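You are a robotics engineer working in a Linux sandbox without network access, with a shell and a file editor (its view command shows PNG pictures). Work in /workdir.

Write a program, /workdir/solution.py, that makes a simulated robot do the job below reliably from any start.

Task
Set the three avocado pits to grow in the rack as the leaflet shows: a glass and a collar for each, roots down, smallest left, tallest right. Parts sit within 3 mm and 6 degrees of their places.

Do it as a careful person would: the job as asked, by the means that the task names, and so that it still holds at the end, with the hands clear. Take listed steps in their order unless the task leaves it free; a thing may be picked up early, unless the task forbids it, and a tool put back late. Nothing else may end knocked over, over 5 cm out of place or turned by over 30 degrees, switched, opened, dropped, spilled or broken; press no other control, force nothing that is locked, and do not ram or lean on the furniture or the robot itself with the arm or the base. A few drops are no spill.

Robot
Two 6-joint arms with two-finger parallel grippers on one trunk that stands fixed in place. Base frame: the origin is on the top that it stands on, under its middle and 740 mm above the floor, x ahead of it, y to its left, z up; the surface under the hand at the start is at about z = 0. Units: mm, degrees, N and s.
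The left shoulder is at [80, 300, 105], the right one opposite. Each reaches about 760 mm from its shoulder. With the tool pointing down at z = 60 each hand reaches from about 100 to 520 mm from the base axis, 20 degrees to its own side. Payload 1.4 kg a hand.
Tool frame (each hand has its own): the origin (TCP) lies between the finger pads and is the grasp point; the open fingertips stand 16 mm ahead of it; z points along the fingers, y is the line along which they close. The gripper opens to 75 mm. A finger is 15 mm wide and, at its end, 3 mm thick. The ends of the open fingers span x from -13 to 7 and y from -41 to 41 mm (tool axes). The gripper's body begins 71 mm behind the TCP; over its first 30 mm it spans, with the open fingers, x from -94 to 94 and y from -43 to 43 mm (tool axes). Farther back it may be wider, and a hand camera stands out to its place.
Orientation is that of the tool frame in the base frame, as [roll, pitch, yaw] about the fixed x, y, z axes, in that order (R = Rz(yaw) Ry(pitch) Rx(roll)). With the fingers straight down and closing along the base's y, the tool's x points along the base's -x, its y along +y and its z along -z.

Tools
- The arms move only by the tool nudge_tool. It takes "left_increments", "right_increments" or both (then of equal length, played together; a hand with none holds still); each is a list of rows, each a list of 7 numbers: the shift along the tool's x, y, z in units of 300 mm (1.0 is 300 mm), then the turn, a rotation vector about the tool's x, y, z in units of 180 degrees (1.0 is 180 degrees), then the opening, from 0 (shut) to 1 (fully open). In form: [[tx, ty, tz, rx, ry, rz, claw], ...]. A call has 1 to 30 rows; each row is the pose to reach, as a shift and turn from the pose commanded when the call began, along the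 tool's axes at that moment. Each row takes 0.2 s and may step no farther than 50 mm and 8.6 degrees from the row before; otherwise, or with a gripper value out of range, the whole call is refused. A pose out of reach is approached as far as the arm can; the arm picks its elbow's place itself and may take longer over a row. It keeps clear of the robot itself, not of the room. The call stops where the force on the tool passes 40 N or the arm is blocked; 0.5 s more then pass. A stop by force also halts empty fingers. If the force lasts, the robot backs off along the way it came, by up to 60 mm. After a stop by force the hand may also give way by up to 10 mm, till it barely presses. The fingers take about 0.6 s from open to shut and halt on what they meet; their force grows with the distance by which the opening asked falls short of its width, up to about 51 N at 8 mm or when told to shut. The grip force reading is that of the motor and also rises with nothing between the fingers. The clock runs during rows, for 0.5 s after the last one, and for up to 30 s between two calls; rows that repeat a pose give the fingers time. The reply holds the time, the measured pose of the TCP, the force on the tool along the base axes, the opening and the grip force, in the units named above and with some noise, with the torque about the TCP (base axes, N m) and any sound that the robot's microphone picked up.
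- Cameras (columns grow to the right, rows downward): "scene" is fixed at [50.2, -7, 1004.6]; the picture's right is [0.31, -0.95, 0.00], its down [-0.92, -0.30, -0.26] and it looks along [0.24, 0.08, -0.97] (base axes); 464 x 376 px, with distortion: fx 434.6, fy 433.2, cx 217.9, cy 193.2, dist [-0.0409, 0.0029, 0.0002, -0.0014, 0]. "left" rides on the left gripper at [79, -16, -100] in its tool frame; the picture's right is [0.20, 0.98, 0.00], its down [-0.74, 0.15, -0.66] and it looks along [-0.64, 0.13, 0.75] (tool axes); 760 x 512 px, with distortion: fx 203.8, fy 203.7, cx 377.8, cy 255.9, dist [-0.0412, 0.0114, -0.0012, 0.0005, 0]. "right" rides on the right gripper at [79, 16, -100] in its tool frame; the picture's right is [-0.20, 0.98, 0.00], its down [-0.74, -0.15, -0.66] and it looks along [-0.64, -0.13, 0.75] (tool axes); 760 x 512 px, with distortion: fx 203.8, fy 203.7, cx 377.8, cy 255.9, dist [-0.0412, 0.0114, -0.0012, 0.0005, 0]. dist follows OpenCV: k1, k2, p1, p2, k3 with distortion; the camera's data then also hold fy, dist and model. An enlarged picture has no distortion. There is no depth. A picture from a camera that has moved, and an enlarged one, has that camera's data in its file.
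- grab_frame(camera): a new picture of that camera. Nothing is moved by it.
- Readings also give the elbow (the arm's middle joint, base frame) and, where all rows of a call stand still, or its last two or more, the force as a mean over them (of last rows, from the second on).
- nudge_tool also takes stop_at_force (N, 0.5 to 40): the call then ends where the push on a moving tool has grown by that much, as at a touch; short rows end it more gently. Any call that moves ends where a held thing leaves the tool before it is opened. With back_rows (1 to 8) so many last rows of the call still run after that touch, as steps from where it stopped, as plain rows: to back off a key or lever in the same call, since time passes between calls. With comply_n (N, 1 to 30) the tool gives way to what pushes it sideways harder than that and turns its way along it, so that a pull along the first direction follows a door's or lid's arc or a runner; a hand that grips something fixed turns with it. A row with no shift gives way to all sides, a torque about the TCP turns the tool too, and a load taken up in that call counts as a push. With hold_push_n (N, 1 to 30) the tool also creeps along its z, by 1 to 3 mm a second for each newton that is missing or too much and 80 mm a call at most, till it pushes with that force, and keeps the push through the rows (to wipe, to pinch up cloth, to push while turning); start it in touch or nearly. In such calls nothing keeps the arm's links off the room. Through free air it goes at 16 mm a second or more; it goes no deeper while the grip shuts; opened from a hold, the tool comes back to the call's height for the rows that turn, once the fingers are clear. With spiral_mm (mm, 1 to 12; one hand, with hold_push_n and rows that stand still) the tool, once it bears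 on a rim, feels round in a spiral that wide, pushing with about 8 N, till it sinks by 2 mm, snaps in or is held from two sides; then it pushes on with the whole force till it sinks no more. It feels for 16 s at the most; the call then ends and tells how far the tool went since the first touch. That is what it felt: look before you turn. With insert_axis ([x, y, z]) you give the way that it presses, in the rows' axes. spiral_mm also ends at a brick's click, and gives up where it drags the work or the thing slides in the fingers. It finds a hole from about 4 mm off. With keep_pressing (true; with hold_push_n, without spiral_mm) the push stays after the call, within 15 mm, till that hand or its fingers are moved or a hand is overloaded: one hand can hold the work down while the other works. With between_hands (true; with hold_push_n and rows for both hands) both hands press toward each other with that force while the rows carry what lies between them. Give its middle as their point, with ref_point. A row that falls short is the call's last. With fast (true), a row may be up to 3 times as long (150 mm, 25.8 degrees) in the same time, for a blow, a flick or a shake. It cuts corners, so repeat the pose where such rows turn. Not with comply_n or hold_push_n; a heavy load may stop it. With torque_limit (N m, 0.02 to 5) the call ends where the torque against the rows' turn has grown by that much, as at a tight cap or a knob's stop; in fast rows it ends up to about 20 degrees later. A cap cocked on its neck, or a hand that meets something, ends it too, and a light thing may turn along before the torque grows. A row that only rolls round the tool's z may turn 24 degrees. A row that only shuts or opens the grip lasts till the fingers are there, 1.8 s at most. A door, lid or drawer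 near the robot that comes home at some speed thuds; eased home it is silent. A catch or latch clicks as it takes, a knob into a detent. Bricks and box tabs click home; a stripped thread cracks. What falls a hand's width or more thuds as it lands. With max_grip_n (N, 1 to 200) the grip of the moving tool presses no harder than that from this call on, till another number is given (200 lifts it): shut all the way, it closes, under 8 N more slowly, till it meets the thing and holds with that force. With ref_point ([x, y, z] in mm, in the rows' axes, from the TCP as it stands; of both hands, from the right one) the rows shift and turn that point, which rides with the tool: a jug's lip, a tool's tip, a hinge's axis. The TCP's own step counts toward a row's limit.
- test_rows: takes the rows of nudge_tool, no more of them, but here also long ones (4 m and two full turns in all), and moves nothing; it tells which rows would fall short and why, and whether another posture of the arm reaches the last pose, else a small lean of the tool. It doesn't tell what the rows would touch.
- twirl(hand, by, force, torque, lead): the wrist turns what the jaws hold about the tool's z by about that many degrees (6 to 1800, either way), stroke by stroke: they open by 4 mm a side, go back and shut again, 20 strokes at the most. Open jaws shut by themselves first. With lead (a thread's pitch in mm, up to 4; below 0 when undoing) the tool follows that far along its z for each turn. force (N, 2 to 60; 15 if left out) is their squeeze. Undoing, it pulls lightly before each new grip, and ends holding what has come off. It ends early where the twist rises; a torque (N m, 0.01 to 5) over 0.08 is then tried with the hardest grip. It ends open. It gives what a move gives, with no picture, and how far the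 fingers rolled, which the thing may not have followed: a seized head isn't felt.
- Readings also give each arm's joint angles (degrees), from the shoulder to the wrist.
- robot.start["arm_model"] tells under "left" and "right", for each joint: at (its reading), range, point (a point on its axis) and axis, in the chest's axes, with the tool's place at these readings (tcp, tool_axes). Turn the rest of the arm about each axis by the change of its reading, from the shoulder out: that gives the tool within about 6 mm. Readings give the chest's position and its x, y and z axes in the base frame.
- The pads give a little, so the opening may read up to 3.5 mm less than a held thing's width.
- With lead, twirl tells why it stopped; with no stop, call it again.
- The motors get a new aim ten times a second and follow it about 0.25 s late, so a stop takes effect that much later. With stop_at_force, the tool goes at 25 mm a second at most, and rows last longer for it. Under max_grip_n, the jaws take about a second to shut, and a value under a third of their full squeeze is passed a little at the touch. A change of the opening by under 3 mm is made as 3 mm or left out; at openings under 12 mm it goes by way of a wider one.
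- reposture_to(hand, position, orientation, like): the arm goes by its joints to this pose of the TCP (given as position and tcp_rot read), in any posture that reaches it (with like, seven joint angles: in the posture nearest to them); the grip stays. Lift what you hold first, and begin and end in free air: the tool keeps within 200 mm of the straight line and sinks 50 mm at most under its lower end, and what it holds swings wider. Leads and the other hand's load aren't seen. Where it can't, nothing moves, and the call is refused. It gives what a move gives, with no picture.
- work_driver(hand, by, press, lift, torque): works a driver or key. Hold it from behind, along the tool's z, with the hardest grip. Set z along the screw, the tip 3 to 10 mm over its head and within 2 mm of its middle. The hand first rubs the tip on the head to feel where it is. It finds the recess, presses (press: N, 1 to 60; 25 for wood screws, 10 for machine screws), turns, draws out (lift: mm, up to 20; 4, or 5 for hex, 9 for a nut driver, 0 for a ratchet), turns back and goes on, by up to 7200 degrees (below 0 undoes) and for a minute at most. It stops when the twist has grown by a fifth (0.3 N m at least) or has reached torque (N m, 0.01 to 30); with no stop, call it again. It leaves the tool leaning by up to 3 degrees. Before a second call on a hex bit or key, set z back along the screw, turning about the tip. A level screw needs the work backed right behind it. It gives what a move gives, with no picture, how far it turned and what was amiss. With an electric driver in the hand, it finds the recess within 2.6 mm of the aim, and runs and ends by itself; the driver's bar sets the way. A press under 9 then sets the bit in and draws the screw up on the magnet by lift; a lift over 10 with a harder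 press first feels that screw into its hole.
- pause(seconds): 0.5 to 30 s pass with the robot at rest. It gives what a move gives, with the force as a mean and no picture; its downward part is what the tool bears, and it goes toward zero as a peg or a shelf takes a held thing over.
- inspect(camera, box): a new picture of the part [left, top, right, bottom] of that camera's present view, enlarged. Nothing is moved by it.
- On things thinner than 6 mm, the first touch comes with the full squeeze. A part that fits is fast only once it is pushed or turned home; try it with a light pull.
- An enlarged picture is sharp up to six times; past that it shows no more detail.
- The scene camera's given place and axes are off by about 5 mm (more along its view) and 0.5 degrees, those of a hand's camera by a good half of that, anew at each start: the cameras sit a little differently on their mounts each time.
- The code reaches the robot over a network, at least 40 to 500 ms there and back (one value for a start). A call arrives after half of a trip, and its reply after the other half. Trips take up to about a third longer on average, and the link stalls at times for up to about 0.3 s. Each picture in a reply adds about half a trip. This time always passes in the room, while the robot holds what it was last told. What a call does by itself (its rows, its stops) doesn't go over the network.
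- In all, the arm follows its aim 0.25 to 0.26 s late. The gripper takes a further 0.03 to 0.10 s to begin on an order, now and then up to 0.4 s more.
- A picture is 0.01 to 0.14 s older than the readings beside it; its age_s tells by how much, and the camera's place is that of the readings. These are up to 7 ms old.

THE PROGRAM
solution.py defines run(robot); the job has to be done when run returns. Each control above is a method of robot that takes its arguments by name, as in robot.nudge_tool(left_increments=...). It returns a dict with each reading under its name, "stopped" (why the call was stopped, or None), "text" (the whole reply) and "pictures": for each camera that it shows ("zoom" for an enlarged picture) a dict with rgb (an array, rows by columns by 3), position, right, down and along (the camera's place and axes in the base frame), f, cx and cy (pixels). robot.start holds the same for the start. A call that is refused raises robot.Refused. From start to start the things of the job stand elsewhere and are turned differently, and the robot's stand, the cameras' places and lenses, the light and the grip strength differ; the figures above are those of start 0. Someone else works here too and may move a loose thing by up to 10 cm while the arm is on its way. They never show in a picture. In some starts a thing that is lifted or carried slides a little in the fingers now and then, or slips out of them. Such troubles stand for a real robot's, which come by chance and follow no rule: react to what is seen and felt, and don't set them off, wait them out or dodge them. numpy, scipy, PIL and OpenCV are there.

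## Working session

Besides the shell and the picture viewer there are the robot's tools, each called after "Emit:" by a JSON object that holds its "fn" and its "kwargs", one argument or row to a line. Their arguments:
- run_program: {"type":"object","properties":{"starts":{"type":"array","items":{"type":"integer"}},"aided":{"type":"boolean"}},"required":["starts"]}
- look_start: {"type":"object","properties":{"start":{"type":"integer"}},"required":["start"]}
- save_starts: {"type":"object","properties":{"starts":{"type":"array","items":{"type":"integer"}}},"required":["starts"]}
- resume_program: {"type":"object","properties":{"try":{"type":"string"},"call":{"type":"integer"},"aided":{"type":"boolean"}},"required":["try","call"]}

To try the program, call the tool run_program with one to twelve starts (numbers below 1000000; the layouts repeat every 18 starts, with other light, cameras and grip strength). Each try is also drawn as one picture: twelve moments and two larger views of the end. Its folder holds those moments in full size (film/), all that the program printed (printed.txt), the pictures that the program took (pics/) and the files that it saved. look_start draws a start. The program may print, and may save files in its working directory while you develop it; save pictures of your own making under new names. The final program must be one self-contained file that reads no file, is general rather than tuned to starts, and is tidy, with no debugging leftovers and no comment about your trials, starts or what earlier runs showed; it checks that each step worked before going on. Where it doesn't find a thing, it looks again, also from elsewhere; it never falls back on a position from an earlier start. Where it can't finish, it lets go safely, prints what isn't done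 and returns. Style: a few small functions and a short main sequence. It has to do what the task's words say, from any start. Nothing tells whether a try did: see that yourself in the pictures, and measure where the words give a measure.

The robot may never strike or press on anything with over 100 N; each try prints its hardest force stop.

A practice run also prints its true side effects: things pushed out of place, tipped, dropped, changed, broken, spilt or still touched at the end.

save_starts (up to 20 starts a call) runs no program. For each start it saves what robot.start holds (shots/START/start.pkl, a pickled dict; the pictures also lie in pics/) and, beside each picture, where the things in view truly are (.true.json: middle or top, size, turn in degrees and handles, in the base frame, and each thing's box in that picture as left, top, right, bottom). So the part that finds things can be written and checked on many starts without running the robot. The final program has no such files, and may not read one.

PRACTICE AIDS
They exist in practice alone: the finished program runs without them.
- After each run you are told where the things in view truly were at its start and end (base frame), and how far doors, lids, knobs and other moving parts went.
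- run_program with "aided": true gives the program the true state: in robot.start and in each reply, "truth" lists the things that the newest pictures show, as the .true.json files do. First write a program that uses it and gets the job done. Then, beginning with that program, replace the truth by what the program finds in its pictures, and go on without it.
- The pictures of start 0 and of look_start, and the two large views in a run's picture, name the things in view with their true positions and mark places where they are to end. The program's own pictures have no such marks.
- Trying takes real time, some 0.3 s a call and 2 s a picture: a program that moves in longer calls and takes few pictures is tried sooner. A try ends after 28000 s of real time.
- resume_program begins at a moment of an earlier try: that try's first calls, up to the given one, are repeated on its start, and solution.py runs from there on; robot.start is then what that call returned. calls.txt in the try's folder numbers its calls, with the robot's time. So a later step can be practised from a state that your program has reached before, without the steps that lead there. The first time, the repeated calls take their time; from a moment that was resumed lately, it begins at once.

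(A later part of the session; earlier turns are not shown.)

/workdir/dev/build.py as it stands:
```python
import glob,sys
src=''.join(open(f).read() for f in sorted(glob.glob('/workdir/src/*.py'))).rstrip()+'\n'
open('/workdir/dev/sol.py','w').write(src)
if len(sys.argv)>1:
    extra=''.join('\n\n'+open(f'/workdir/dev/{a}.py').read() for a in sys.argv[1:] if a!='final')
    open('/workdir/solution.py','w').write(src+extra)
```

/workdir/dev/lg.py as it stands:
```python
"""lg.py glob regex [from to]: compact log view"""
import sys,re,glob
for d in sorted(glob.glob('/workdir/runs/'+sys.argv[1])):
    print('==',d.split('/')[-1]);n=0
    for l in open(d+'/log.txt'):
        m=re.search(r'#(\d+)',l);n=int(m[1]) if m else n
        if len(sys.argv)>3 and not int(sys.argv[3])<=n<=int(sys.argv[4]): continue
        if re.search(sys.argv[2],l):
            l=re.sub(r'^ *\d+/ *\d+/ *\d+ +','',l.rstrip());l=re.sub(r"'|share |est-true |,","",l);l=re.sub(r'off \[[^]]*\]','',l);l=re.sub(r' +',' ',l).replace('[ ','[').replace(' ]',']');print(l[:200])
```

Emit:
{"fn": "run_program", "kwargs": {
  "starts": [117,118,119,120,121,122,123,124,125]
}}

```text
start 117: the program ran to its end; ended at 625 s after 491 calls; force stops 0; side effects: none; picture: runs/032_start117/film.png
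truly, at the start (base frame, mm): sprouting rack middle [326.0, 14.0, 41.0], turned -80.0 degrees; tall glass middle [397.0, 231.0, 45.0], turned -87.0 degrees; pit collar middle [116.0, 136.0, 12.0], turned 66.0 degrees; tall glass middle [481.0, 94.0, 45.0], turned 119.0 degrees; pit collar middle [228.0, 297.0, 12.0], turned -95.0 degrees; tall glass middle [476.0, 245.0, 45.0], turned 86.0 degrees; pit collar middle [314.0, 246.0, 12.0], turned -57.0 degrees; split avocado pit middle [354.0, -187.0, 17.0], turned 12.0 degrees; budding avocado pit middle [267.0, -197.0, 17.0], turned 2.0 degrees; leafy avocado pit middle [470.0, -242.0, 17.0], turned 64.0 degrees; cup lid middle [432.0, 420.0, 11.0], turned -90.0 degrees; red cup middle [342.0, 424.0, 23.0], turned -90.0 degrees; cup lid middle [252.0, 416.0, 11.0], turned -90.0 degrees; purple cup middle [432.0, 513.0, 23.0], turned -90.0 degrees; white cup middle [342.0, 513.0, 23.0], turned -90.0 degrees; cup lid middle [252.0, 509.0, 11.0], turned -90.0 degrees
truly, at the end (base frame, mm): sprouting rack middle [326.0, 14.0, 41.0], turned -80.0 degrees; tall glass middle [314.0, 91.0, 65.0], turned -143.0 degrees; pit collar middle [339.0, -63.0, 113.0], turned -3.0 degrees; tall glass middle [339.0, -63.0, 65.0], turned 97.0 degrees; pit collar middle [327.0, 14.0, 113.0], turned -93.0 degrees; tall glass middle [327.0, 14.0, 65.0], turned 34.0 degrees; pit collar middle [314.0, 90.0, 113.0], turned -128.0 degrees; split avocado pit middle [314.0, 90.0, 120.0], turned 69.0 degrees; budding avocado pit middle [327.0, 14.0, 123.0], turned -125.0 degrees; leafy avocado pit middle [339.0, -63.0, 141.0], turned 59.0 degrees; pit nursery leaflet middle [635.0, -13.0, 133.0], turned -92.0 degrees; cup lid middle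 [252.0, 416.0, 11.0], turned -90.0 degrees; red cup middle [342.0, 424.0, 23.0], turned -90.0 degrees
Setback: the budding pit isn't where it was.
All parts are in place.

start 118: the program ran to its end; ended at 605 s after 479 calls; force stops 0; side effects: none; picture: runs/032_start118/film.png
truly, at the start (base frame, mm): sprouting rack middle [289.0, 98.0, 41.0], turned -169.0 degrees; tall glass middle [390.0, 235.0, 45.0], turned -58.0 degrees; pit collar middle [232.0, 244.0, 12.0], turned -132.0 degrees; tall glass middle [473.0, 149.0, 45.0], turned -152.0 degrees; pit collar middle [208.0, 331.0, 12.0], turned 93.0 degrees; tall glass middle [472.0, 215.0, 45.0], turned 90.0 degrees; pit collar middle [317.0, 263.0, 12.0], turned -91.0 degrees; split avocado pit middle [214.0, -225.0, 17.0], turned 8.0 degrees; budding avocado pit middle [131.0, -87.0, 17.0], turned -5.0 degrees; leafy avocado pit middle [423.0, -112.0, 17.0], turned 56.0 degrees; red cup middle [342.0, 424.0, 23.0], turned -90.0 degrees; cup lid middle [432.0, 420.0, 11.0], turned -90.0 degrees; cup lid middle [252.0, 416.0, 11.0], turned -90.0 degrees; purple cup middle [432.0, 513.0, 23.0], turned -90.0 degrees; white cup middle [342.0, 513.0, 23.0], turned -90.0 degrees; cup lid middle [252.0, 509.0, 11.0], turned -90.0 degrees
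truly, at the end (base frame, mm): sprouting rack middle [289.0, 98.0, 41.0], turned -169.0 degrees; tall glass middle [366.0, 114.0, 65.0], turned -70.0 degrees; pit collar middle [290.0, 99.0, 113.0], turned -101.0 degrees; tall glass middle [213.0, 82.0, 65.0], turned 156.0 degrees; pit collar middle [213.0, 83.0, 113.0], turned -5.0 degrees; tall glass middle [289.0, 99.0, 65.0], turned 102.0 degrees; pit collar middle [366.0, 115.0, 113.0], turned -148.0 degrees; split avocado pit middle [366.0, 115.0, 120.0], turned 92.0 degrees; budding avocado pit middle [289.0, 99.0, 123.0], turned 117.0 degrees; leafy avocado pit middle [213.0, 83.0, 141.0], turned 91.0 degrees; cup lid middle [252.0, 416.0, 11.0], turned -90.0 degrees; pit nursery leaflet middle [621.0, 57.0, 133.0], turned -93.0 degrees; red cup middle [342.0, 424.0, 23.0], turned -90.0 degrees; cup lid middle [252.0, 509.0, 11.0], turned -90.0 degrees; cup lid middle [432.0, 420.0, 11.0], turned -90.0 degrees; white cup middle [342.0, 513.0, 23.0], turned -90.0 degrees
Setback: the collar isn't where it was.
All parts are in place.

start 119: the program ran to its end; ended at 728 s after 508 calls; force stops 0; side effects: none; picture: runs/032_start119/film.png
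truly, at the start (base frame, mm): sprouting rack middle [257.0, 57.0, 41.0], turned -159.0 degrees; tall glass middle [303.0, 250.0, 45.0], turned -152.0 degrees; pit collar middle [153.0, 226.0, 12.0], turned 162.0 degrees; tall glass middle [400.0, 194.0, 45.0], turned -89.0 degrees; pit collar middle [219.0, 324.0, 12.0], turned 175.0 degrees; tall glass middle [493.0, 296.0, 45.0], turned 125.0 degrees; pit collar middle [386.0, 308.0, 12.0], turned -15.0 degrees; split avocado pit middle [261.0, -241.0, 17.0], turned 14.0 degrees; budding avocado pit middle [148.0, -199.0, 17.0], turned 43.0 degrees; leafy avocado pit middle [449.0, -109.0, 17.0], turned 39.0 degrees; red cup middle [342.0, 424.0, 23.0], turned -90.0 degrees; cup lid middle [432.0, 420.0, 11.0], turned -90.0 degrees; cup lid middle [252.0, 416.0, 11.0], turned -90.0 degrees; purple cup middle [432.0, 513.0, 23.0], turned -90.0 degrees; white cup middle [342.0, 513.0, 23.0], turned -90.0 degrees; cup lid middle [252.0, 509.0, 11.0], turned -90.0 degrees
truly, at the end (base frame, mm): sprouting rack middle [257.0, 57.0, 41.0], turned -159.0 degrees; tall glass middle [258.0, 57.0, 65.0], turned 176.0 degrees; pit collar middle [185.0, 28.0, 113.0], turned 3.0 degrees; tall glass middle [185.0, 29.0, 65.0], turned -137.0 degrees; pit collar middle [258.0, 58.0, 113.0], turned -164.0 degrees; tall glass middle [330.0, 85.0, 65.0], turned 77.0 degrees; pit collar middle [330.0, 86.0, 113.0], turned -74.0 degrees; split avocado pit middle [331.0, 86.0, 120.0], turned 93.0 degrees; budding avocado pit middle [258.0, 58.0, 123.0], turned 103.0 degrees; leafy avocado pit middle [185.0, 28.0, 141.0], turned 99.0 degrees; cup lid middle [252.0, 416.0, 11.0], turned -90.0 degrees; red cup middle [342.0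, 424.0, 23.0], turned -90.0 degrees; cup lid middle [252.0, 509.0, 11.0], turned -90.0 degrees; cup lid middle [432.0, 420.0, 11.0], turned -90.0 degrees; white cup middle [342.0, 513.0, 23.0], turned -90.0 degrees; purple cup middle [432.0, 513.0, 23.0], turned -90.0 degrees
Setback: the left arm fell short: stopped in row 18 (left hand): the held thing left the tool; the commanded pose is now the measured one.
Setback: the collar isn't where it was.
All parts are in place.

start 120: the program ran to its end; ended at 727 s after 543 calls; force stops 0; side effects: none; picture: runs/032_start120/film.png
truly, at the start (base frame, mm): sprouting rack middle [328.0, 22.0, 41.0], turned 163.0 degrees; tall glass middle [366.0, 198.0, 45.0], turned 25.0 degrees; pit collar middle [127.0, 140.0, 12.0], turned -133.0 degrees; tall glass middle [437.0, 231.0, 45.0], turned 46.0 degrees; pit collar middle [221.0, 184.0, 12.0], turned -17.0 degrees; tall glass middle [493.0, 338.0, 45.0], turned -104.0 degrees; pit collar middle [314.0, 331.0, 12.0], turned -112.0 degrees; split avocado pit middle [342.0, -154.0, 17.0], turned 49.0 degrees; budding avocado pit middle [172.0, -146.0, 17.0], turned 22.0 degrees; leafy avocado pit middle [423.0, -241.0, 17.0], turned 51.0 degrees; red cup middle [342.0, 424.0, 23.0], turned -90.0 degrees; cup lid middle [432.0, 420.0, 11.0], turned -90.0 degrees; cup lid middle [252.0, 416.0, 11.0], turned -90.0 degrees; purple cup middle [432.0, 513.0, 23.0], turned -90.0 degrees; white cup middle [342.0, 513.0, 23.0], turned -90.0 degrees; cup lid middle [252.0, 509.0, 11.0], turned -90.0 degrees
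truly, at the end (base frame, mm): sprouting rack middle [328.0, 22.0, 41.0], turned 163.0 degrees; tall glass middle [328.0, 22.0, 65.0], turned -50.0 degrees; pit collar middle [253.0, 45.0, 113.0], turned -150.0 degrees; tall glass middle [253.0, 45.0, 65.0], turned 11.0 degrees; pit collar middle [402.0, -1.0, 113.0], turned 28.0 degrees; tall glass middle [403.0, 0.0, 65.0], turned -159.0 degrees; pit collar middle [328.0, 22.0, 113.0], turned 131.0 degrees; split avocado pit middle [403.0, -1.0, 120.0], turned 64.0 degrees; budding avocado pit middle [328.0, 22.0, 123.0], turned 102.0 degrees; leafy avocado pit middle [253.0, 45.0, 141.0], turned 78.0 degrees; red cup middle [342.0, 424.0, 23.0], turned -90.0 degrees; pit nursery leaflet middle [628.0, -7.0, 133.0], turned -88.0 degrees; cup lid middle [252.0, 416.0, 11.0], turned -90.0 degrees; cup lid middle [432.0, 420.0, 11.0], turned -90.0 degrees; white cup middle [342.0, 513.0, 23.0], turned -90.0 degrees
Setback: the collar isn't where it was.
Setback: the left arm fell short: stopped in row 5 (left hand): the held thing left the tool; the commanded pose is now the measured one.
All parts are in place.

start 121: the program ran to its end; ended at 635 s after 464 calls; force stops 0; side effects: none; picture: runs/032_start121/film.png
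truly, at the start (base frame, mm): sprouting rack middle [381.0, -18.0, 41.0], turned -1.0 degrees; tall glass middle [202.0, 36.0, 45.0], turned 81.0 degrees; pit collar middle [135.0, 193.0, 12.0], turned -102.0 degrees; tall glass middle [301.0, 107.0, 45.0], turned 134.0 degrees; pit collar middle [261.0, 266.0, 12.0], turned -168.0 degrees; tall glass middle [433.0, 150.0, 45.0], turned 102.0 degrees; split avocado pit middle [337.0, -226.0, 17.0], turned 28.0 degrees; budding avocado pit middle [231.0, -217.0, 17.0], turned 39.0 degrees; leafy avocado pit middle [439.0, -182.0, 17.0], turned 61.0 degrees; red cup middle [342.0, 424.0, 23.0], turned -90.0 degrees; cup lid middle [432.0, 420.0, 11.0], turned -90.0 degrees; cup lid middle [252.0, 416.0, 11.0], turned -90.0 degrees; purple cup middle [432.0, 513.0, 23.0], turned -90.0 degrees; white cup middle [342.0, 513.0, 23.0], turned -90.0 degrees; cup lid middle [252.0, 509.0, 11.0], turned -90.0 degrees; yellow cup middle [432.0, 602.0, 23.0], turned -90.0 degrees
truly, at the end (base frame, mm): sprouting rack middle [357.0, -36.0, 41.0], turned -2.0 degrees; tall glass middle [436.0, -38.0, 65.0], turned 6.0 degrees; pit collar middle [436.0, -38.0, 113.0], turned 156.0 degrees; tall glass middle [358.0, -36.0, 65.0], turned 147.0 degrees; pit collar middle [358.0, -36.0, 113.0], turned 111.0 degrees; tall glass middle [279.0, -33.0, 65.0], turned 63.0 degrees; pit collar middle [279.0, -33.0, 113.0], turned -85.0 degrees; split avocado pit middle [280.0, -33.0, 120.0], turned 78.0 degrees; budding avocado pit middle [358.0, -35.0, 123.0], turned 69.0 degrees; leafy avocado pit middle [435.0, -38.0, 141.0], turned 59.0 degrees; red cup middle [342.0, 424.0, 23.0], turned -90.0 degrees; cup lid middle [252.0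, 416.0, 11.0], turned -90.0 degrees; cup lid middle [432.0, 420.0, 11.0], turned -90.0 degrees; pit nursery leaflet middle [640.0, 31.0, 133.0], turned -91.0 degrees; white cup middle [342.0, 513.0, 23.0], turned -90.0 degrees; cup lid middle [252.0, 509.0, 11.0], turned -90.0 degrees
All parts are in place.

start 122: the program ran to its end; ended at 585 s after 528 calls; force stops 0; side effects: none; picture: runs/032_start122/film.png
truly, at the start (base frame, mm): sprouting rack middle [289.0, 7.0, 41.0], turned -78.0 degrees; tall glass middle [346.0, 203.0, 45.0], turned -74.0 degrees; pit collar middle [98.0, 117.0, 12.0], turned 80.0 degrees; tall glass middle [435.0, 110.0, 45.0], turned -166.0 degrees; pit collar middle [247.0, 261.0, 12.0], turned -115.0 degrees; tall glass middle [444.0, 255.0, 45.0], turned -83.0 degrees; pit collar middle [362.0, 309.0, 12.0], turned -89.0 degrees; split avocado pit middle [289.0, -218.0, 17.0], turned 48.0 degrees; budding avocado pit middle [129.0, -152.0, 17.0], turned -3.0 degrees; leafy avocado pit middle [418.0, -188.0, 17.0], turned 39.0 degrees; red cup middle [342.0, 424.0, 23.0], turned -90.0 degrees; cup lid middle [432.0, 420.0, 11.0], turned -90.0 degrees; cup lid middle [252.0, 416.0, 11.0], turned -90.0 degrees; purple cup middle [432.0, 513.0, 23.0], turned -90.0 degrees; white cup middle [342.0, 513.0, 23.0], turned -90.0 degrees; cup lid middle [252.0, 509.0, 11.0], turned -90.0 degrees
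truly, at the end (base frame, mm): sprouting rack middle [289.0, 7.0, 41.0], turned -78.0 degrees; tall glass middle [289.0, 7.0, 65.0], turned -94.0 degrees; pit collar middle [306.0, -68.0, 113.0], turned 13.0 degrees; tall glass middle [305.0, -69.0, 65.0], turned 172.0 degrees; pit collar middle [290.0, 8.0, 113.0], turned -113.0 degrees; tall glass middle [273.0, 84.0, 65.0], turned -144.0 degrees; pit collar middle [273.0, 83.0, 113.0], turned 174.0 degrees; split avocado pit middle [273.0, 83.0, 120.0], turned 32.0 degrees; budding avocado pit middle [290.0, 8.0, 123.0], turned 36.0 degrees; leafy avocado pit middle [306.0, -68.0, 141.0], turned 61.0 degrees; cup lid middle [252.0, 416.0, 11.0], turned -90.0 degrees; red cup middle [342.0, 424.0, 23.0], turned -90.0 degrees; cup lid middle [252.0, 509.0, 11.0], turned -90.0 degrees; cup lid middle [432.0, 420.0, 11.0], turned -90.0 degrees; white cup middle [342.0, 513.0, 23.0], turned -90.0 degrees
All parts are in place.

start 123: the program ran to its end; ended at 652 s after 440 calls; force stops 0; side effects: none; picture: runs/032_start123/film.png
truly, at the start (base frame, mm): sprouting rack middle [321.0, -70.0, 41.0], turned 6.0 degrees; tall glass middle [330.0, 120.0, 45.0], turned 52.0 degrees; pit collar middle [220.0, 56.0, 12.0], turned 7.0 degrees; tall glass middle [456.0, 148.0, 45.0], turned 133.0 degrees; pit collar middle [213.0, 161.0, 12.0], turned -116.0 degrees; tall glass middle [371.0, 191.0, 45.0], turned -81.0 degrees; pit collar middle [298.0, 222.0, 12.0], turned 12.0 degrees; split avocado pit middle [366.0, -255.0, 17.0], turned 27.0 degrees; budding avocado pit middle [231.0, -348.0, 17.0], turned 49.0 degrees; leafy avocado pit middle [454.0, -269.0, 17.0], turned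 37.0 degrees; red cup middle [342.0, 324.0, 23.0], turned -90.0 degrees; cup lid middle [432.0, 320.0, 11.0], turned -90.0 degrees; purple cup middle [432.0, 413.0, 23.0], turned -90.0 degrees; white cup middle [342.0, 413.0, 23.0], turned -90.0 degrees; cup lid middle [252.0, 316.0, 11.0], turned -90.0 degrees; cup lid middle [252.0, 409.0, 11.0], turned -90.0 degrees
truly, at the end (base frame, mm): sprouting rack middle [321.0, -70.0, 41.0], turned 6.0 degrees; tall glass middle [243.0, -79.0, 65.0], turned 52.0 degrees; pit collar middle [321.0, -70.0, 113.0], turned 14.0 degrees; tall glass middle [399.0, -61.0, 65.0], turned 129.0 degrees; pit collar middle [399.0, -61.0, 113.0], turned 154.0 degrees; tall glass middle [321.0, -70.0, 65.0], turned -116.0 degrees; pit collar middle [244.0, -79.0, 113.0], turned 9.0 degrees; split avocado pit middle [244.0, -79.0, 120.0], turned 66.0 degrees; budding avocado pit middle [322.0, -70.0, 123.0], turned 67.0 degrees; leafy avocado pit middle [399.0, -61.0, 141.0], turned 56.0 degrees; cup lid middle [252.0, 316.0, 11.0], turned -90.0 degrees; red cup middle [342.0, 324.0, 23.0], turned -90.0 degrees; cup lid middle [432.0, 320.0, 11.0], turned -90.0 degrees; cup lid middle [252.0, 409.0, 11.0], turned -90.0 degrees; pit nursery leaflet middle [615.0, 10.0, 133.0], turned -94.0 degrees; white cup middle [342.0, 413.0, 23.0], turned -90.0 degrees
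All parts are in place.

start 124: the program ran to its end; ended at 611 s after 423 calls; force stops 0; side effects: none; picture: runs/032_start124/film.png
truly, at the start (base frame, mm): sprouting rack middle [363.0, -4.0, 41.0], turned 20.0 degrees; tall glass middle [330.0, 236.0, 45.0], turned -100.0 degrees; pit collar middle [259.0, 182.0, 12.0], turned -97.0 degrees; tall glass middle [389.0, 223.0, 45.0], turned -92.0 degrees; pit collar middle [243.0, 331.0, 12.0], turned -140.0 degrees; tall glass middle [486.0, 330.0, 45.0], turned 112.0 degrees; pit collar middle [338.0, 316.0, 12.0], turned -132.0 degrees; split avocado pit middle [335.0, -223.0, 17.0], turned 52.0 degrees; budding avocado pit middle [119.0, -107.0, 17.0], turned 49.0 degrees; leafy avocado pit middle [456.0, -261.0, 17.0], turned 50.0 degrees; red cup middle [342.0, 424.0, 23.0], turned -90.0 degrees; cup lid middle [432.0, 420.0, 11.0], turned -90.0 degrees; cup lid middle [252.0, 416.0, 11.0], turned -90.0 degrees; purple cup middle [432.0, 513.0, 23.0], turned -90.0 degrees; white cup middle [342.0, 513.0, 23.0], turned -90.0 degrees; cup lid middle [252.0, 509.0, 11.0], turned -90.0 degrees
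truly, at the end (base frame, mm): sprouting rack middle [363.0, -4.0, 41.0], turned 20.0 degrees; tall glass middle [363.0, -5.0, 65.0], turned -149.0 degrees; pit collar middle [364.0, -4.0, 113.0], turned -57.0 degrees; tall glass middle [436.0, 23.0, 65.0], turned -84.0 degrees; pit collar middle [436.0, 24.0, 113.0], turned 130.0 degrees; tall glass middle [289.0, -31.0, 65.0], turned 41.0 degrees; pit collar middle [289.0, -30.0, 113.0], turned 137.0 degrees; split avocado pit middle [290.0, -30.0, 120.0], turned 80.0 degrees; budding avocado pit middle [364.0, -4.0, 123.0], turned 91.0 degrees; leafy avocado pit middle [436.0, 24.0, 141.0], turned 70.0 degrees; pit nursery leaflet middle [642.0, 42.0, 133.0], turned -90.0 degrees
All parts are in place.

start 125: the program ran to its end; ended at 681 s after 468 calls; force stops 0; side effects: none; picture: runs/032_start125/film.png
truly, at the start (base frame, mm): sprouting rack middle [287.0, -28.0, 41.0], turned -86.0 degrees; tall glass middle [398.0, 63.0, 45.0], turned -11.0 degrees; pit collar middle [140.0, 36.0, 12.0], turned -158.0 degrees; tall glass middle [327.0, 206.0, 45.0], turned 164.0 degrees; pit collar middle [163.0, 178.0, 12.0], turned -65.0 degrees; tall glass middle [418.0, 251.0, 45.0], turned -157.0 degrees; pit collar middle [298.0, 286.0, 12.0], turned -102.0 degrees; split avocado pit middle [249.0, -216.0, 17.0], turned -8.0 degrees; budding avocado pit middle [158.0, -217.0, 17.0], turned -8.0 degrees; leafy avocado pit middle [357.0, -270.0, 17.0], turned 41.0 degrees; cup lid middle [382.0, 370.0, 11.0], turned -90.0 degrees; red cup middle [292.0, 374.0, 23.0], turned -90.0 degrees; purple cup middle [382.0, 463.0, 23.0], turned -90.0 degrees; white cup middle [292.0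, 463.0, 23.0], turned -90.0 degrees; cup lid middle [202.0, 366.0, 11.0], turned -90.0 degrees; yellow cup middle [382.0, 552.0, 23.0], turned -90.0 degrees
truly, at the end (base frame, mm): sprouting rack middle [287.0, -28.0, 41.0], turned -86.0 degrees; tall glass middle [293.0, -106.0, 65.0], turned -26.0 degrees; pit collar middle [288.0, -28.0, 113.0], turned 146.0 degrees; tall glass middle [281.0, 49.0, 65.0], turned 137.0 degrees; pit collar middle [294.0, -106.0, 113.0], turned -107.0 degrees; tall glass middle [288.0, -29.0, 65.0], turned 167.0 degrees; pit collar middle [281.0, 50.0, 113.0], turned -100.0 degrees; split avocado pit middle [282.0, 50.0, 120.0], turned 74.0 degrees; budding avocado pit middle [289.0, -28.0, 123.0], turned 74.0 degrees; leafy avocado pit middle [293.0, -106.0, 141.0], turned 54.0 degrees; pit nursery leaflet middle [575.0, -21.0, 133.0], turned -85.0 degrees; cup lid middle [202.0, 366.0, 11.0], turned -90.0 degrees
All parts are in place.
```

```bash
cd /workdir/dev && python3 lg.py '032_start121' 'STEP' | cut -c1-100; python3 lg.py '032*' 'SETBACK|CRASH|CHECK.*False' | cut -c1-160; python3 lg.py '032*' 'CHECK.*pit' | grep -o 'tilt.*' | tr '\n' ' '; python3 lg.py '032_start121' ' rack |STEP|PICK|travel|glide' 20 75 | cut -c1-130 | head -50
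```

```text
== 032_start121
STEP #62 0 rack [355.3 -31.3] -1.1
STEP #108 1 rack [353.7 -31.6] -1.4
STEP #148 2 rack [353.7 -31.8] -1.4
STEP #192 3 rack [353.6 -31.6] -1.5
STEP #231 4 rack [353.7 -31.8] -1.5
STEP #277 5 rack [353.6 -31.8] -1.6
STEP #316 6 rack [353.6 -31.8] -1.5
STEP #361 7 rack [353.7 -31.8] -1.5
STEP #417 8 rack [353.7 -31.7] -1.5
== 032_start117
SETBACK #359 the budding pit isnt where it was
== 032_start118
SETBACK #224 the collar isnt where it was
== 032_start119
SETBACK #255 the left arm fell short: stopped in row 18 (left hand): the held thing left the tool; the commanded pose is now the measured one
SETBACK #255 the collar isnt in the fingers
SETBACK #285 the collar isnt where it was
== 032_start120
SETBACK #266 the collar isnt where it was
SETBACK #344 the left arm fell short: stopped in row 5 (left hand): the held thing left the tool; the commanded pose is now the measured one
SETBACK #344 the collar isnt in the fingers
== 032_start121
== 032_start122
== 032_start123
== 032_start124
== 032_start125
tilt 1.1 tilt 1.6 tilt 0.1 tilt 0.6 tilt 1.1 tilt 0.5 tilt 2.5 tilt 1.1 tilt 2.2 tilt 1.3 tilt 1.0 tilt 0.5 tilt 0.7 tilt 1.3 tilt 0.9 tilt 1.7 tilt 0.9 tilt 0.6 tilt 1.0 tilt 1.7 tilt 1.1 tilt 2.9 tilt 1.3 tilt 0.6 tilt 3.6 tilt 1.5 tilt 1.0 == 032_start121
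#20 s rack [0.99] n 272 
#38 l travel 24 at [201.7 204.9 238.4] err [0.5 -0.2 1.3] F [0.4 0.4 1.4] gap 75.1
#39 r travel 21 at [314. -311.2 198.9] err [0.4 1.1 -0.] F [-1. -0.7 -0.6] gap 75.1
#40 l rack [0.94] n 397 
#42 r rack [0.96] n 375 
#44 s rack [1.00] n 195 
#48 l travel 9 at [414.5 148.2 181.1] err [-0.8 -0.4 -0.3] F [-1.3 0.5 -0.2] gap 75.1
#49 l rack [0.99] n 413 
#50 r travel 12 at [344.1 -114.9 126.9] err [-1.4 -0.7 1.] F [-1.2 -1.4 -0.5] gap 75.1
#51 r rack [0.32 1.00] n 240 
#52 s rack [0.98] n 295 
STEP #62 0 rack [355.3 -31.3] -1.1
PICK #62 left glass lean 40 [427.6 154.9 -0.1]
#63 r travel 20 at [309.9 -299.6 484.5] err [0.2 1.3 -1.6] F [0. 0.8 -0.4] gap 75.1
#64 l travel 6 at [396.7 182. 134.6] err [0.7 0.1 -0.4] F [1.1 1. -0.1] gap 54.1
#65 s rack [1.00] n 296 
#71 l glide 3 at [410.6 169.1 112.7] err [-0.2 -0.5 0.8] F [-0.7 -0.3 -0.3] gap 54.1
#73 l glide 4 at [424.6 157.7 88.6] err [-0.5 0.1 -0.9] F [-0.4 0.3 0.1] gap 54.1
#74 l glide 2 at [428. 155.2 84.2] err [0.1 0.1 -0.7] F [0.2 0.1 0.1] gap 54.1
```

```bash
cd /workdir && ls -d runs/030* && tail -qn1 runs/030*/printed.txt && python3 dev/build.py hooks sab2
```

```text
runs/030_start10
runs/030_start11
runs/030_start12
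runs/030_start2
runs/030_start6
runs/030_start8
All parts are in place.
Not in place: collar, split pit, budding pit, leafy pit
Not in place: split pit, budding pit, leafy pit
All parts are in place.
Not in place: collar, split pit, budding pit, leafy pit
All parts are in place.
```

Emit:
{"fn": "run_program", "kwargs": {
  "starts": [12,11,1,5,15,17],
  "aided": true
}}

```text
start 12: the program ran to its end; ended at 1815 s after 1233 calls; force stops 1, the hardest at 140 N; side effects: nursery glass0 broken; picture: runs/033_start12/film.png
truly, at the start (base frame, mm): sprouting rack middle [328.0, 22.0, 41.0], turned 163.0 degrees; tall glass middle [366.0, 198.0, 45.0], turned 25.0 degrees; pit collar middle [127.0, 140.0, 12.0], turned -133.0 degrees; tall glass middle [437.0, 231.0, 45.0], turned 46.0 degrees; pit collar middle [221.0, 184.0, 12.0], turned -17.0 degrees; tall glass middle [493.0, 338.0, 45.0], turned -104.0 degrees; pit collar middle [314.0, 331.0, 12.0], turned -112.0 degrees; split avocado pit middle [342.0, -154.0, 17.0], turned 49.0 degrees; budding avocado pit middle [172.0, -146.0, 17.0], turned 22.0 degrees; leafy avocado pit middle [423.0, -241.0, 17.0], turned 51.0 degrees; red cup middle [342.0, 424.0, 23.0], turned -90.0 degrees; cup lid middle [432.0, 420.0, 11.0], turned -90.0 degrees; cup lid middle [252.0, 416.0, 11.0], turned -90.0 degrees; purple cup middle [432.0, 513.0, 23.0], turned -90.0 degrees; white cup middle [342.0, 513.0, 23.0], turned -90.0 degrees; cup lid middle [252.0, 509.0, 11.0], turned -90.0 degrees
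truly, at the end (base frame, mm): sprouting rack middle [323.0, 12.0, 41.0], turned 168.0 degrees; tall glass middle [-8651.0, 1747.0, -60695.0], turned -116.0 degrees; pit collar middle [247.0, 30.0, 86.0], turned 171.0 degrees; tall glass middle [322.0, 13.0, 65.0], turned 22.0 degrees; pit collar middle [398.0, -5.0, 113.0], turned 34.0 degrees; tall glass middle [398.0, -4.0, 65.0], turned -157.0 degrees; pit collar middle [322.0, 13.0, 113.0], turned -106.0 degrees; split avocado pit middle [398.0, -3.0, 120.0], turned 78.0 degrees; budding avocado pit middle [323.0, 13.0, 123.0], turned 96.0 degrees; leafy avocado pit middle [359.0, -224.0, 18.0], turned -166.0 degrees
Setback: the left arm fell short: dropped.
Setback: the left arm fell short: stopped in row 5 (left hand): the held thing left the tool; the commanded pose is now the measured one.
Setback: the left arm fell short: dropped.
Setback: the left arm fell short: stopped in row 5 (left hand): the held thing left the tool; the commanded pose is now the measured one.
Setback: the right arm fell short: dropped.
Setback: the split pit and the collar don't show as expected.
Setback: the split pit isn't where it was.
Setback: something holds the right hand up.
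Setback: the split pit can't be placed as it is held.
Setback: something holds the left hand up.
Setback: something holds the left hand up.
Setback: the right arm fell short: dropped.
Setback: the right arm fell short: dropped.
Setback: the leafy pit doesn't sit in its place.
Setback: the collar isn't where it was.
Setback: the collar doesn't sit in its place.
Setback: something holds the left hand up.
Setback: the collar doesn't sit in its place.
Setback: the collar isn't in the fingers.
Setback: the collar isn't in the fingers.
Not in place: collar, leafy pit

start 11: the program ran to its end; ended at 486 s after 375 calls; force stops 5, the hardest at 55 N; side effects: none; picture: runs/033_start11/film.png
truly, at the start (base frame, mm): sprouting rack middle [257.0, 57.0, 41.0], turned -159.0 degrees; tall glass middle [303.0, 250.0, 45.0], turned -152.0 degrees; pit collar middle [153.0, 226.0, 12.0], turned 162.0 degrees; tall glass middle [400.0, 194.0, 45.0], turned -89.0 degrees; pit collar middle [219.0, 324.0, 12.0], turned 175.0 degrees; tall glass middle [493.0, 296.0, 45.0], turned 125.0 degrees; pit collar middle [386.0, 308.0, 12.0], turned -15.0 degrees; split avocado pit middle [261.0, -241.0, 17.0], turned 14.0 degrees; budding avocado pit middle [148.0, -199.0, 17.0], turned 43.0 degrees; leafy avocado pit middle [449.0, -109.0, 17.0], turned 39.0 degrees; red cup middle [342.0, 424.0, 23.0], turned -90.0 degrees; cup lid middle [432.0, 420.0, 11.0], turned -90.0 degrees; cup lid middle [252.0, 416.0, 11.0], turned -90.0 degrees; purple cup middle [432.0, 513.0, 23.0], turned -90.0 degrees; white cup middle [342.0, 513.0, 23.0], turned -90.0 degrees; cup lid middle [252.0, 509.0, 11.0], turned -90.0 degrees
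truly, at the end (base frame, mm): sprouting rack middle [258.0, 58.0, 41.0], turned -159.0 degrees; tall glass middle [258.0, 58.0, 65.0], turned 176.0 degrees; pit collar middle [153.0, 226.0, 12.0], turned 162.0 degrees; tall glass middle [311.0, -103.0, 20.0], turned 60.0 degrees; pit collar middle [219.0, 324.0, 12.0], turned 175.0 degrees; tall glass middle [330.0, 87.0, 65.0], turned 73.0 degrees; pit collar middle [386.0, 308.0, 12.0], turned -15.0 degrees; budding avocado pit middle [148.0, -199.0, 17.0], turned 43.0 degrees; leafy avocado pit middle [449.0, -109.0, 17.0], turned 39.0 degrees
Setback: the left arm fell short: dropped.
Setback: the right arm fell short: stopped in row 5 (right hand): the held thing left the tool; the commanded pose is now the measured one.
Setback: the right arm fell short: stopped in row 2 (right hand): the force on the tool passed its limit at 55 N (the readings are from after the stop); the commanded pose is now the measured one.
Setback: the right arm fell short: stopped in row 2 (right hand): the force on the tool passed its limit at 41 N (the readings are from after the stop); the commanded pose is now the measured one.
Setback: the right arm fell short: stopped in row 2 (right hand): the force on the tool passed its limit at 42 N (the readings are from after the stop); the commanded pose is now the measured one.
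Setback: the right arm fell short: stopped in row 2 (right hand): the arm was blocked (hand on something outside); the commanded pose is now the measured one.
Setback: the right arm fell short: stopped in row 2 (right hand): the force on the tool passed its limit at 41 N (the readings are from after the stop); the commanded pose is now the measured one.
Setback: the right arm fell short: stopped in row 2 (right hand): the force on the tool passed its limit at 40 N (the readings are from after the stop); the commanded pose is now the measured one.
Not in place: glass, collar, collar, collar, split pit, budding pit, leafy pit

start 1: the program ran to its end; ended at 976 s after 772 calls; force stops 0; side effects: none; picture: runs/033_start1/film.png
truly, at the start (base frame, mm): sprouting rack middle [266.0, -173.0, 41.0], turned 164.0 degrees; tall glass middle [292.0, 34.0, 45.0], turned -26.0 degrees; pit collar middle [195.0, -28.0, 12.0], turned -8.0 degrees; tall glass middle [434.0, -49.0, 45.0], turned 59.0 degrees; pit collar middle [339.0, 144.0, 12.0], turned -95.0 degrees; tall glass middle [524.0, 66.0, 45.0], turned -102.0 degrees; pit collar middle [419.0, 50.0, 12.0], turned 16.0 degrees; split avocado pit middle [328.0, -347.0, 17.0], turned -13.0 degrees; budding avocado pit middle [244.0, -427.0, 17.0], turned 21.0 degrees; leafy avocado pit middle [436.0, -388.0, 17.0], turned 41.0 degrees; purple cup middle [432.0, 313.0, 23.0], turned -90.0 degrees; white cup middle [342.0, 313.0, 23.0], turned -90.0 degrees; red cup middle [342.0, 224.0, 23.0], turned -90.0 degrees; cup lid middle [432.0, 220.0, 11.0], turned -90.0 degrees; yellow cup middle [432.0, 402.0, 23.0], turned -90.0 degrees; green cup middle [342.0, 402.0, 23.0], turned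 -90.0 degrees
truly, at the end (base frame, mm): sprouting rack middle [266.0, -173.0, 41.0], turned 164.0 degrees; tall glass middle [266.0, -173.0, 65.0], turned -64.0 degrees; pit collar middle [265.0, -173.0, 113.0], turned -133.0 degrees; tall glass middle [341.0, -195.0, 65.0], turned 57.0 degrees; pit collar middle [191.0, -150.0, 113.0], turned -89.0 degrees; tall glass middle [191.0, -150.0, 65.0], turned -132.0 degrees; pit collar middle [341.0, -196.0, 113.0], turned -10.0 degrees; split avocado pit middle [341.0, -196.0, 120.0], turned 59.0 degrees; budding avocado pit middle [265.0, -173.0, 123.0], turned -99.0 degrees; leafy avocado pit middle [191.0, -150.0, 141.0], turned 53.0 degrees; red cup middle [342.0, 224.0, 23.0], turned -90.0 degrees; cup lid middle [252.0, 216.0, 11.0], turned -90.0 degrees; pit nursery leaflet middle [594.0, -198.0, 133.0], turned -92.0 degrees; cup lid middle [432.0, 220.0, 11.0], turned -90.0 degrees; white cup middle [342.0, 313.0, 23.0], turned -90.0 degrees; cup lid middle [252.0, 309.0, 11.0], turned -90.0 degrees
Setback: the left arm fell short: dropped.
Setback: the right arm fell short: dropped.
Setback: the split pit doesn't sit in its place.
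Setback: the right arm fell short: dropped.
Setback: the right arm fell short: dropped.
All parts are in place.

start 5: the program ran to its end; ended at 1314 s after 910 calls; force stops 0; side effects: none; picture: runs/033_start5/film.png
truly, at the start (base frame, mm): sprouting rack middle [307.0, -237.0, 41.0], turned -168.0 degrees; tall glass middle [314.0, -51.0, 45.0], turned -118.0 degrees; pit collar middle [221.0, -5.0, 12.0], turned -83.0 degrees; tall glass middle [404.0, 48.0, 45.0], turned -123.0 degrees; pit collar middle [209.0, 138.0, 12.0], turned 8.0 degrees; tall glass middle [491.0, 144.0, 45.0], turned 121.0 degrees; pit collar middle [315.0, 128.0, 12.0], turned 166.0 degrees; split avocado pit middle [297.0, -369.0, 17.0], turned 9.0 degrees; budding avocado pit middle [208.0, -387.0, 17.0], turned 0.0 degrees; leafy avocado pit middle [430.0, -456.0, 17.0], turned 29.0 degrees; purple cup middle [432.0, 313.0, 23.0], turned -90.0 degrees; white cup middle [342.0, 313.0, 23.0], turned -90.0 degrees; red cup middle [342.0, 224.0, 23.0], turned -90.0 degrees; cup lid middle [432.0, 220.0, 11.0], turned -90.0 degrees; yellow cup middle [432.0, 402.0, 23.0], turned -90.0 degrees; green cup middle [342.0, 402.0, 23.0], turned -90.0 degrees
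truly, at the end (base frame, mm): sprouting rack middle [307.0, -237.0, 41.0], turned -168.0 degrees; tall glass middle [383.0, -221.0, 65.0], turned -169.0 degrees; pit collar middle [383.0, -221.0, 113.0], turned -160.0 degrees; tall glass middle [307.0, -238.0, 65.0], turned -165.0 degrees; pit collar middle [230.0, -253.0, 113.0], turned -89.0 degrees; tall glass middle [230.0, -253.0, 65.0], turned -174.0 degrees; pit collar middle [308.0, -238.0, 113.0], turned 118.0 degrees; split avocado pit middle [384.0, -221.0, 120.0], turned -170.0 degrees; budding avocado pit middle [308.0, -238.0, 123.0], turned -75.0 degrees; leafy avocado pit middle [230.0, -253.0, 141.0], turned -166.0 degrees; pit nursery leaflet middle [595.0, -190.0, 133.0], turned -90.0 degrees; cup lid middle [252.0, 216.0, 11.0], turned -90.0 degrees; red cup middle [342.0, 224.0, 23.0], turned -90.0 degrees; cup lid middle [432.0, 220.0, 11.0], turned -90.0 degrees; cup lid middle [252.0, 309.0, 11.0], turned -90.0 degrees; white cup middle [342.0, 313.0, 23.0], turned -90.0 degrees
Setback: the left arm fell short: dropped.
Setback: the collar isn't where it was.
Setback: the right arm fell short: dropped.
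Setback: the split pit isn't where it was.
Setback: something holds the right hand up.
Setback: the split pit isn't where it was.
Setback: the split pit isn't where it was.
Setback: the left arm fell short: dropped.
Setback: the budding pit doesn't sit in its place.
Setback: the right arm fell short: dropped.
Setback: the leafy pit and the collar don't show as expected.
All parts are in place.

start 15: the program ran to its end; ended at 1068 s after 824 calls; force stops 0; side effects: none; picture: runs/033_start15/film.png
truly, at the start (base frame, mm): sprouting rack middle [321.0, -70.0, 41.0], turned 6.0 degrees; tall glass middle [330.0, 120.0, 45.0], turned 52.0 degrees; pit collar middle [220.0, 56.0, 12.0], turned 7.0 degrees; tall glass middle [456.0, 148.0, 45.0], turned 133.0 degrees; pit collar middle [213.0, 161.0, 12.0], turned -116.0 degrees; tall glass middle [371.0, 191.0, 45.0], turned -81.0 degrees; pit collar middle [298.0, 222.0, 12.0], turned 12.0 degrees; split avocado pit middle [366.0, -255.0, 17.0], turned 27.0 degrees; budding avocado pit middle [231.0, -348.0, 17.0], turned 49.0 degrees; leafy avocado pit middle [454.0, -269.0, 17.0], turned 37.0 degrees; red cup middle [342.0, 324.0, 23.0], turned -90.0 degrees; cup lid middle [432.0, 320.0, 11.0], turned -90.0 degrees; purple cup middle [432.0, 413.0, 23.0], turned -90.0 degrees; white cup middle [342.0, 413.0, 23.0], turned -90.0 degrees; cup lid middle [252.0, 316.0, 11.0], turned -90.0 degrees; cup lid middle [252.0, 409.0, 11.0], turned -90.0 degrees
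truly, at the end (base frame, mm): sprouting rack middle [321.0, -70.0, 41.0], turned 6.0 degrees; tall glass middle [398.0, -61.0, 65.0], turned 76.0 degrees; pit collar middle [321.0, -71.0, 113.0], turned 2.0 degrees; tall glass middle [242.0, -79.0, 65.0], turned 63.0 degrees; pit collar middle [398.0, -61.0, 113.0], turned -163.0 degrees; tall glass middle [321.0, -70.0, 65.0], turned -104.0 degrees; pit collar middle [243.0, -79.0, 113.0], turned 11.0 degrees; split avocado pit middle [243.0, -79.0, 120.0], turned -6.0 degrees; budding avocado pit middle [321.0, -71.0, 123.0], turned 141.0 degrees; leafy avocado pit middle [398.0, -61.0, 141.0], turned 129.0 degrees; cup lid middle [252.0, 316.0, 11.0], turned -90.0 degrees; red cup middle [342.0, 324.0, 23.0], turned -90.0 degrees; cup lid middle [432.0, 320.0, 11.0], turned -90.0 degrees; pit nursery leaflet middle [615.0, 10.0, 133.0], turned -94.0 degrees; cup lid middle [252.0, 409.0, 11.0], turned -90.0 degrees; white cup middle [342.0, 413.0, 23.0], turned -90.0 degrees
Setback: the right arm fell short: dropped.
Setback: the right arm fell short: dropped.
Setback: the right arm fell short: dropped.
Setback: the right arm fell short: dropped.
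Setback: a pose is out of the right arm's reach.
Setback: the right arm fell short: dropped.
Setback: the right arm fell short: dropped.
All parts are in place.

start 17: the program ran to its end; ended at 2200 s after 1278 calls; force stops 0; side effects: nursery glass0 broken; nursery collar1 is still touched; picture: runs/033_start17/film.png
truly, at the start (base frame, mm): sprouting rack middle [287.0, -28.0, 41.0], turned -86.0 degrees; tall glass middle [398.0, 63.0, 45.0], turned -11.0 degrees; pit collar middle [140.0, 36.0, 12.0], turned -158.0 degrees; tall glass middle [327.0, 206.0, 45.0], turned 164.0 degrees; pit collar middle [163.0, 178.0, 12.0], turned -65.0 degrees; tall glass middle [418.0, 251.0, 45.0], turned -157.0 degrees; pit collar middle [298.0, 286.0, 12.0], turned -102.0 degrees; split avocado pit middle [249.0, -216.0, 17.0], turned -8.0 degrees; budding avocado pit middle [158.0, -217.0, 17.0], turned -8.0 degrees; leafy avocado pit middle [357.0, -270.0, 17.0], turned 41.0 degrees; cup lid middle [382.0, 370.0, 11.0], turned -90.0 degrees; red cup middle [292.0, 374.0, 23.0], turned -90.0 degrees; purple cup middle [382.0, 463.0, 23.0], turned -90.0 degrees; white cup middle [292.0, 463.0, 23.0], turned -90.0 degrees; cup lid middle [202.0, 366.0, 11.0], turned -90.0 degrees; yellow cup middle [382.0, 552.0, 23.0], turned -90.0 degrees
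truly, at the end (base frame, mm): sprouting rack middle [285.0, -27.0, 41.0], turned -87.0 degrees; tall glass middle [-8706.0, 1700.0, -60695.0], turned -2.0 degrees; pit collar middle [285.0, -27.0, 113.0], turned 137.0 degrees; tall glass middle [285.0, -26.0, 65.0], turned 132.0 degrees; pit collar middle [201.0, -301.0, 442.0], turned 7.0 degrees; tall glass middle [281.0, 50.0, 65.0], turned 158.0 degrees; pit collar middle [281.0, 49.0, 113.0], turned -99.0 degrees; split avocado pit middle [281.0, 49.0, 120.0], turned 6.0 degrees; budding avocado pit middle [158.0, -217.0, 17.0], turned -8.0 degrees; leafy avocado pit middle [357.0, -270.0, 17.0], turned 41.0 degrees
Setback: the left arm fell short: dropped.
Setback: the left arm fell short: dropped.
Setback: the right arm fell short: dropped.
Setback: the collar isn't where it was.
Setback: the collar isn't to be seen.
Setback: the collar isn't to be seen.
Setback: the collar isn't to be seen.
Setback: the collar isn't to be seen.
Setback: the collar isn't to be seen.
Setback: the collar isn't to be seen.
Setback: the budding pit isn't where it was.
Not in place: collar, budding pit, leafy pit
```

```bash
cd /workdir/dev && python3 lg.py '033_start12' 'SETBACK|DROP|IDENT|PICK|CHECK|STEP|stopped' | cut -c1-170 | sed -n '20,120p'
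```

```text
IDENT #138 [326.4 211.5] 12 [386.] glass tilt 90
STEP #148 1 rack [328.8 28.7] 163.5
PICK #148 left glass lean 40 [437.7 238.2 -0.]
CHECK #183 glass True [-0.6 -0.6 0.1] [1. 5.9 0.1] tilt 0.5/0
STEP #192 2 rack [328.4 28.7] 163.5
PICK #192 left glass lean 55 [351.7 123.6 20.]
STEP #223 2 rack [328.5 28.7] 163.5
PICK #223 left glass lean 40 [470.1 287.5 0.]
CHECK #254 glass True [-0.1 0.2 -0.2] [0.3 6.5 -0.1] tilt 0.4/0
STEP #257 3 rack [328.3 28.7] 163.6
PICK #257 left collar lean 24 [220.9 190.9 0.3]
CHECK #296 collar True [0.3 -0.3 -0.1] [1.1 6.8 -0.2] tilt 0.3/0
STEP #301 4 rack [328.3 28.6] 163.6
PICK #301 left collar lean 24 [312.9 338.4 -0.1]
#312 {stopped: stopped in row 5 (left hand): the held thing left the tool; the commanded pose is now the measured one stopped in row 5 (left hand): the held thing left th
SETBACK #312 the left arm fell short: stopped in row 5 (left hand): the held thing left the tool; the commanded pose is now the measured one
SETBACK #312 the collar isnt in the fingers
IDENT #326 [293.5 346.9] 43 [236.] collar tilt 0
STEP #329 4 rack [328.1 28.5] 163.6
PICK #329 left collar lean 16 [311.2 338.3 0.1]
CHECK #361 collar True [-0. -0.4 0.3] [0.4 5.9 0.4] tilt 0.2/0
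STEP #365 5 rack [328.2 28.5] 163.6
PICK #365 left collar lean 16 [126.3 145.5 -0.]
DROP #384 collar from [210.9 72. 131.] [([171.0 95.0 12.0] 0)]
SETBACK #384 the left arm fell short: dropped
SETBACK #384 the collar isnt in the fingers
IDENT #396 [170. 102.] 14 [239.] collar tilt 0
STEP #406 5 rack [328.1 28.5] 163.6
PICK #406 left collar lean 24 [170.4 100.3 -0.1]
#419 {stopped: stopped in row 5 (left hand): the held thing left the tool; the commanded pose is now the measured one stopped in row 5 (left hand): the held thing left th
SETBACK #419 the left arm fell short: stopped in row 5 (left hand): the held thing left the tool; the commanded pose is now the measured one
SETBACK #419 the collar isnt in the fingers
IDENT #433 [149.5 106.9] 24 [189.] collar tilt 0
STEP #448 5 rack [327.9 28.6] 163.6
PICK #448 left collar lean 24 [167.7 94.1 0.1]
CHECK #485 collar True [0.3 -0.2 -0.2] [-0.1 6. -0.1] tilt 0.4/0
STEP #495 6 rack [327.9 28.6] 163.6
PICK #495 right split pit lean 82 [347.7 -155.6 17.5]
DROP #514 split pit from [435.1 -21.9 206.9] [([424.0 -40.0 92.0] 28)]
SETBACK #514 the right arm fell short: dropped
SETBACK #514 the split pit isnt in the fingers
IDENT #526 [423. -30.6] 66 [59. -10. -80.] split pit tilt 89
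IDENT #528 [176. -144.] 72 [199. 75.] budding pit tilt 90
IDENT #530 [422. -228.] 71 [131.] leafy pit tilt 90
STEP #531 6 rack [327.8 28.6] 163.6
PICK #531 right split pit lean 60 [427.4 -23.2 99.]
SETBACK #557 the split pit and the collar dont show as expected
STEP #568 6 rack [328.4 27.8] 163.7
PICK #568 right split pit lean 82 [246.8 -61.2 17.7]
SETBACK #573 the split pit isnt where it was
IDENT #586 [422. -228.] 72 [66. 97. 155.] leafy pit tilt 90
IDENT #588 [248. -66.] 72 [133. 57.] split pit tilt 76
IDENT #590 [170. -150.] 72 [200.] budding pit tilt 90
STEP #600 6 rack [328.2 28.] 163.6
PICK #600 right split pit lean 82 [249.4 -65. 17.5]
SETBACK #607 something holds the right hand up
STEP #612 6 rack [328.2 28.] 163.6
PICK #612 left split pit lean -75 [248.7 -65.4 19.6]
SETBACK #628 the split pit cant be placed as it is held
STEP #638 6 rack [328.2 28.] 163.6
PICK #638 left split pit lean -75 [319.4 300. 17.7]
SETBACK #671 something holds the left hand up
STEP #683 6 rack [328.2 27.9] 163.6
PICK #683 left split pit lean -75 [404. 276. 17.7]
SETBACK #717 something holds the left hand up
STEP #730 6 rack [328.3 27.9] 163.6
PICK #730 right split pit lean 82 [374. 264. 17.7]
CHECK #774 split pit True [-0.5 0.6 0.4] [0.6 5.8 0.5] tilt 2.9/1
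STEP #780 7 rack [328.3 27.9] 163.6
PICK #780 right budding pit lean 82 [173.5 -146.9 17.6]
DROP #800 budding pit from [211.4 -72.6 148.] [([216.0 -89.0 22.0] 112)]
SETBACK #800 the right arm fell short: dropped
SETBACK #800 the budding pit isnt in the fingers
IDENT #812 [224. -90.] 72 [174. 98.] budding pit tilt 113
IDENT #814 [422. -228.] 63 [117.] leafy pit tilt 90
STEP #818 7 rack [328.6 27.9] 163.6
PICK #818 right budding pit lean 82 [219.2 -88. 23.9]
CHECK #858 budding pit True [-0.6 -1.1 0.1] [0.6 6. 0.1] tilt 1.1/2
STEP #859 8 rack [328.6 27.9] 163.6
PICK #859 right leafy pit lean 90 [424.2 -224.3 17.6]
DROP #878 leafy pit from [447.6 -121.4 246.2] [([73.0 -157.0 18.0] 90)]
SETBACK #878 the right arm fell short: dropped
SETBACK #878 the leafy pit isnt in the fingers
IDENT #890 [74. -150.] 72 [162.] leafy pit tilt 90
STEP #893 8 rack [328.6 27.9] 163.6
PICK #893 right leafy pit lean -75 [69. -143.1 17.8]
STEP #914 8 rack [328.6 27.7] 163.6
PICK #914 left leafy pit lean 75 [277.3 -148.7 17.7]
#954 {stopped: stopped in row 2 (left hand): the force on the tool passed its limit at 140 N (the readings are from after the stop); the commanded pose is now the measure
SETBACK #965 the leafy pit doesnt sit in its place
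IDENT #977 [362. -210.] 65 [60.] leafy pit tilt 90
SETBACK #983 the collar isnt where it was
IDENT #995 [225.6 9.6] 13 [-108.] rejected collar
IDENT #997 [249.6 -24.] 21 [158.] collar tilt 19
STEP #1001 5 rack [323.2 18.1] 168.4
PICK #1001 right collar lean 24 [273.8 -35.8 5.5]
SETBACK #1042 the collar doesnt sit in its place
IDENT #1054 [221.5 685.1] 8 [-143.] rejected collar
IDENT #1056 [388.5 703.1] 11 [-114.] rejected collar
IDENT #1058 [312.9 669.5] 10 [-172.] rejected collar
IDENT #1060 [246.3 32.9] 1 [59.] collar tilt 4
```

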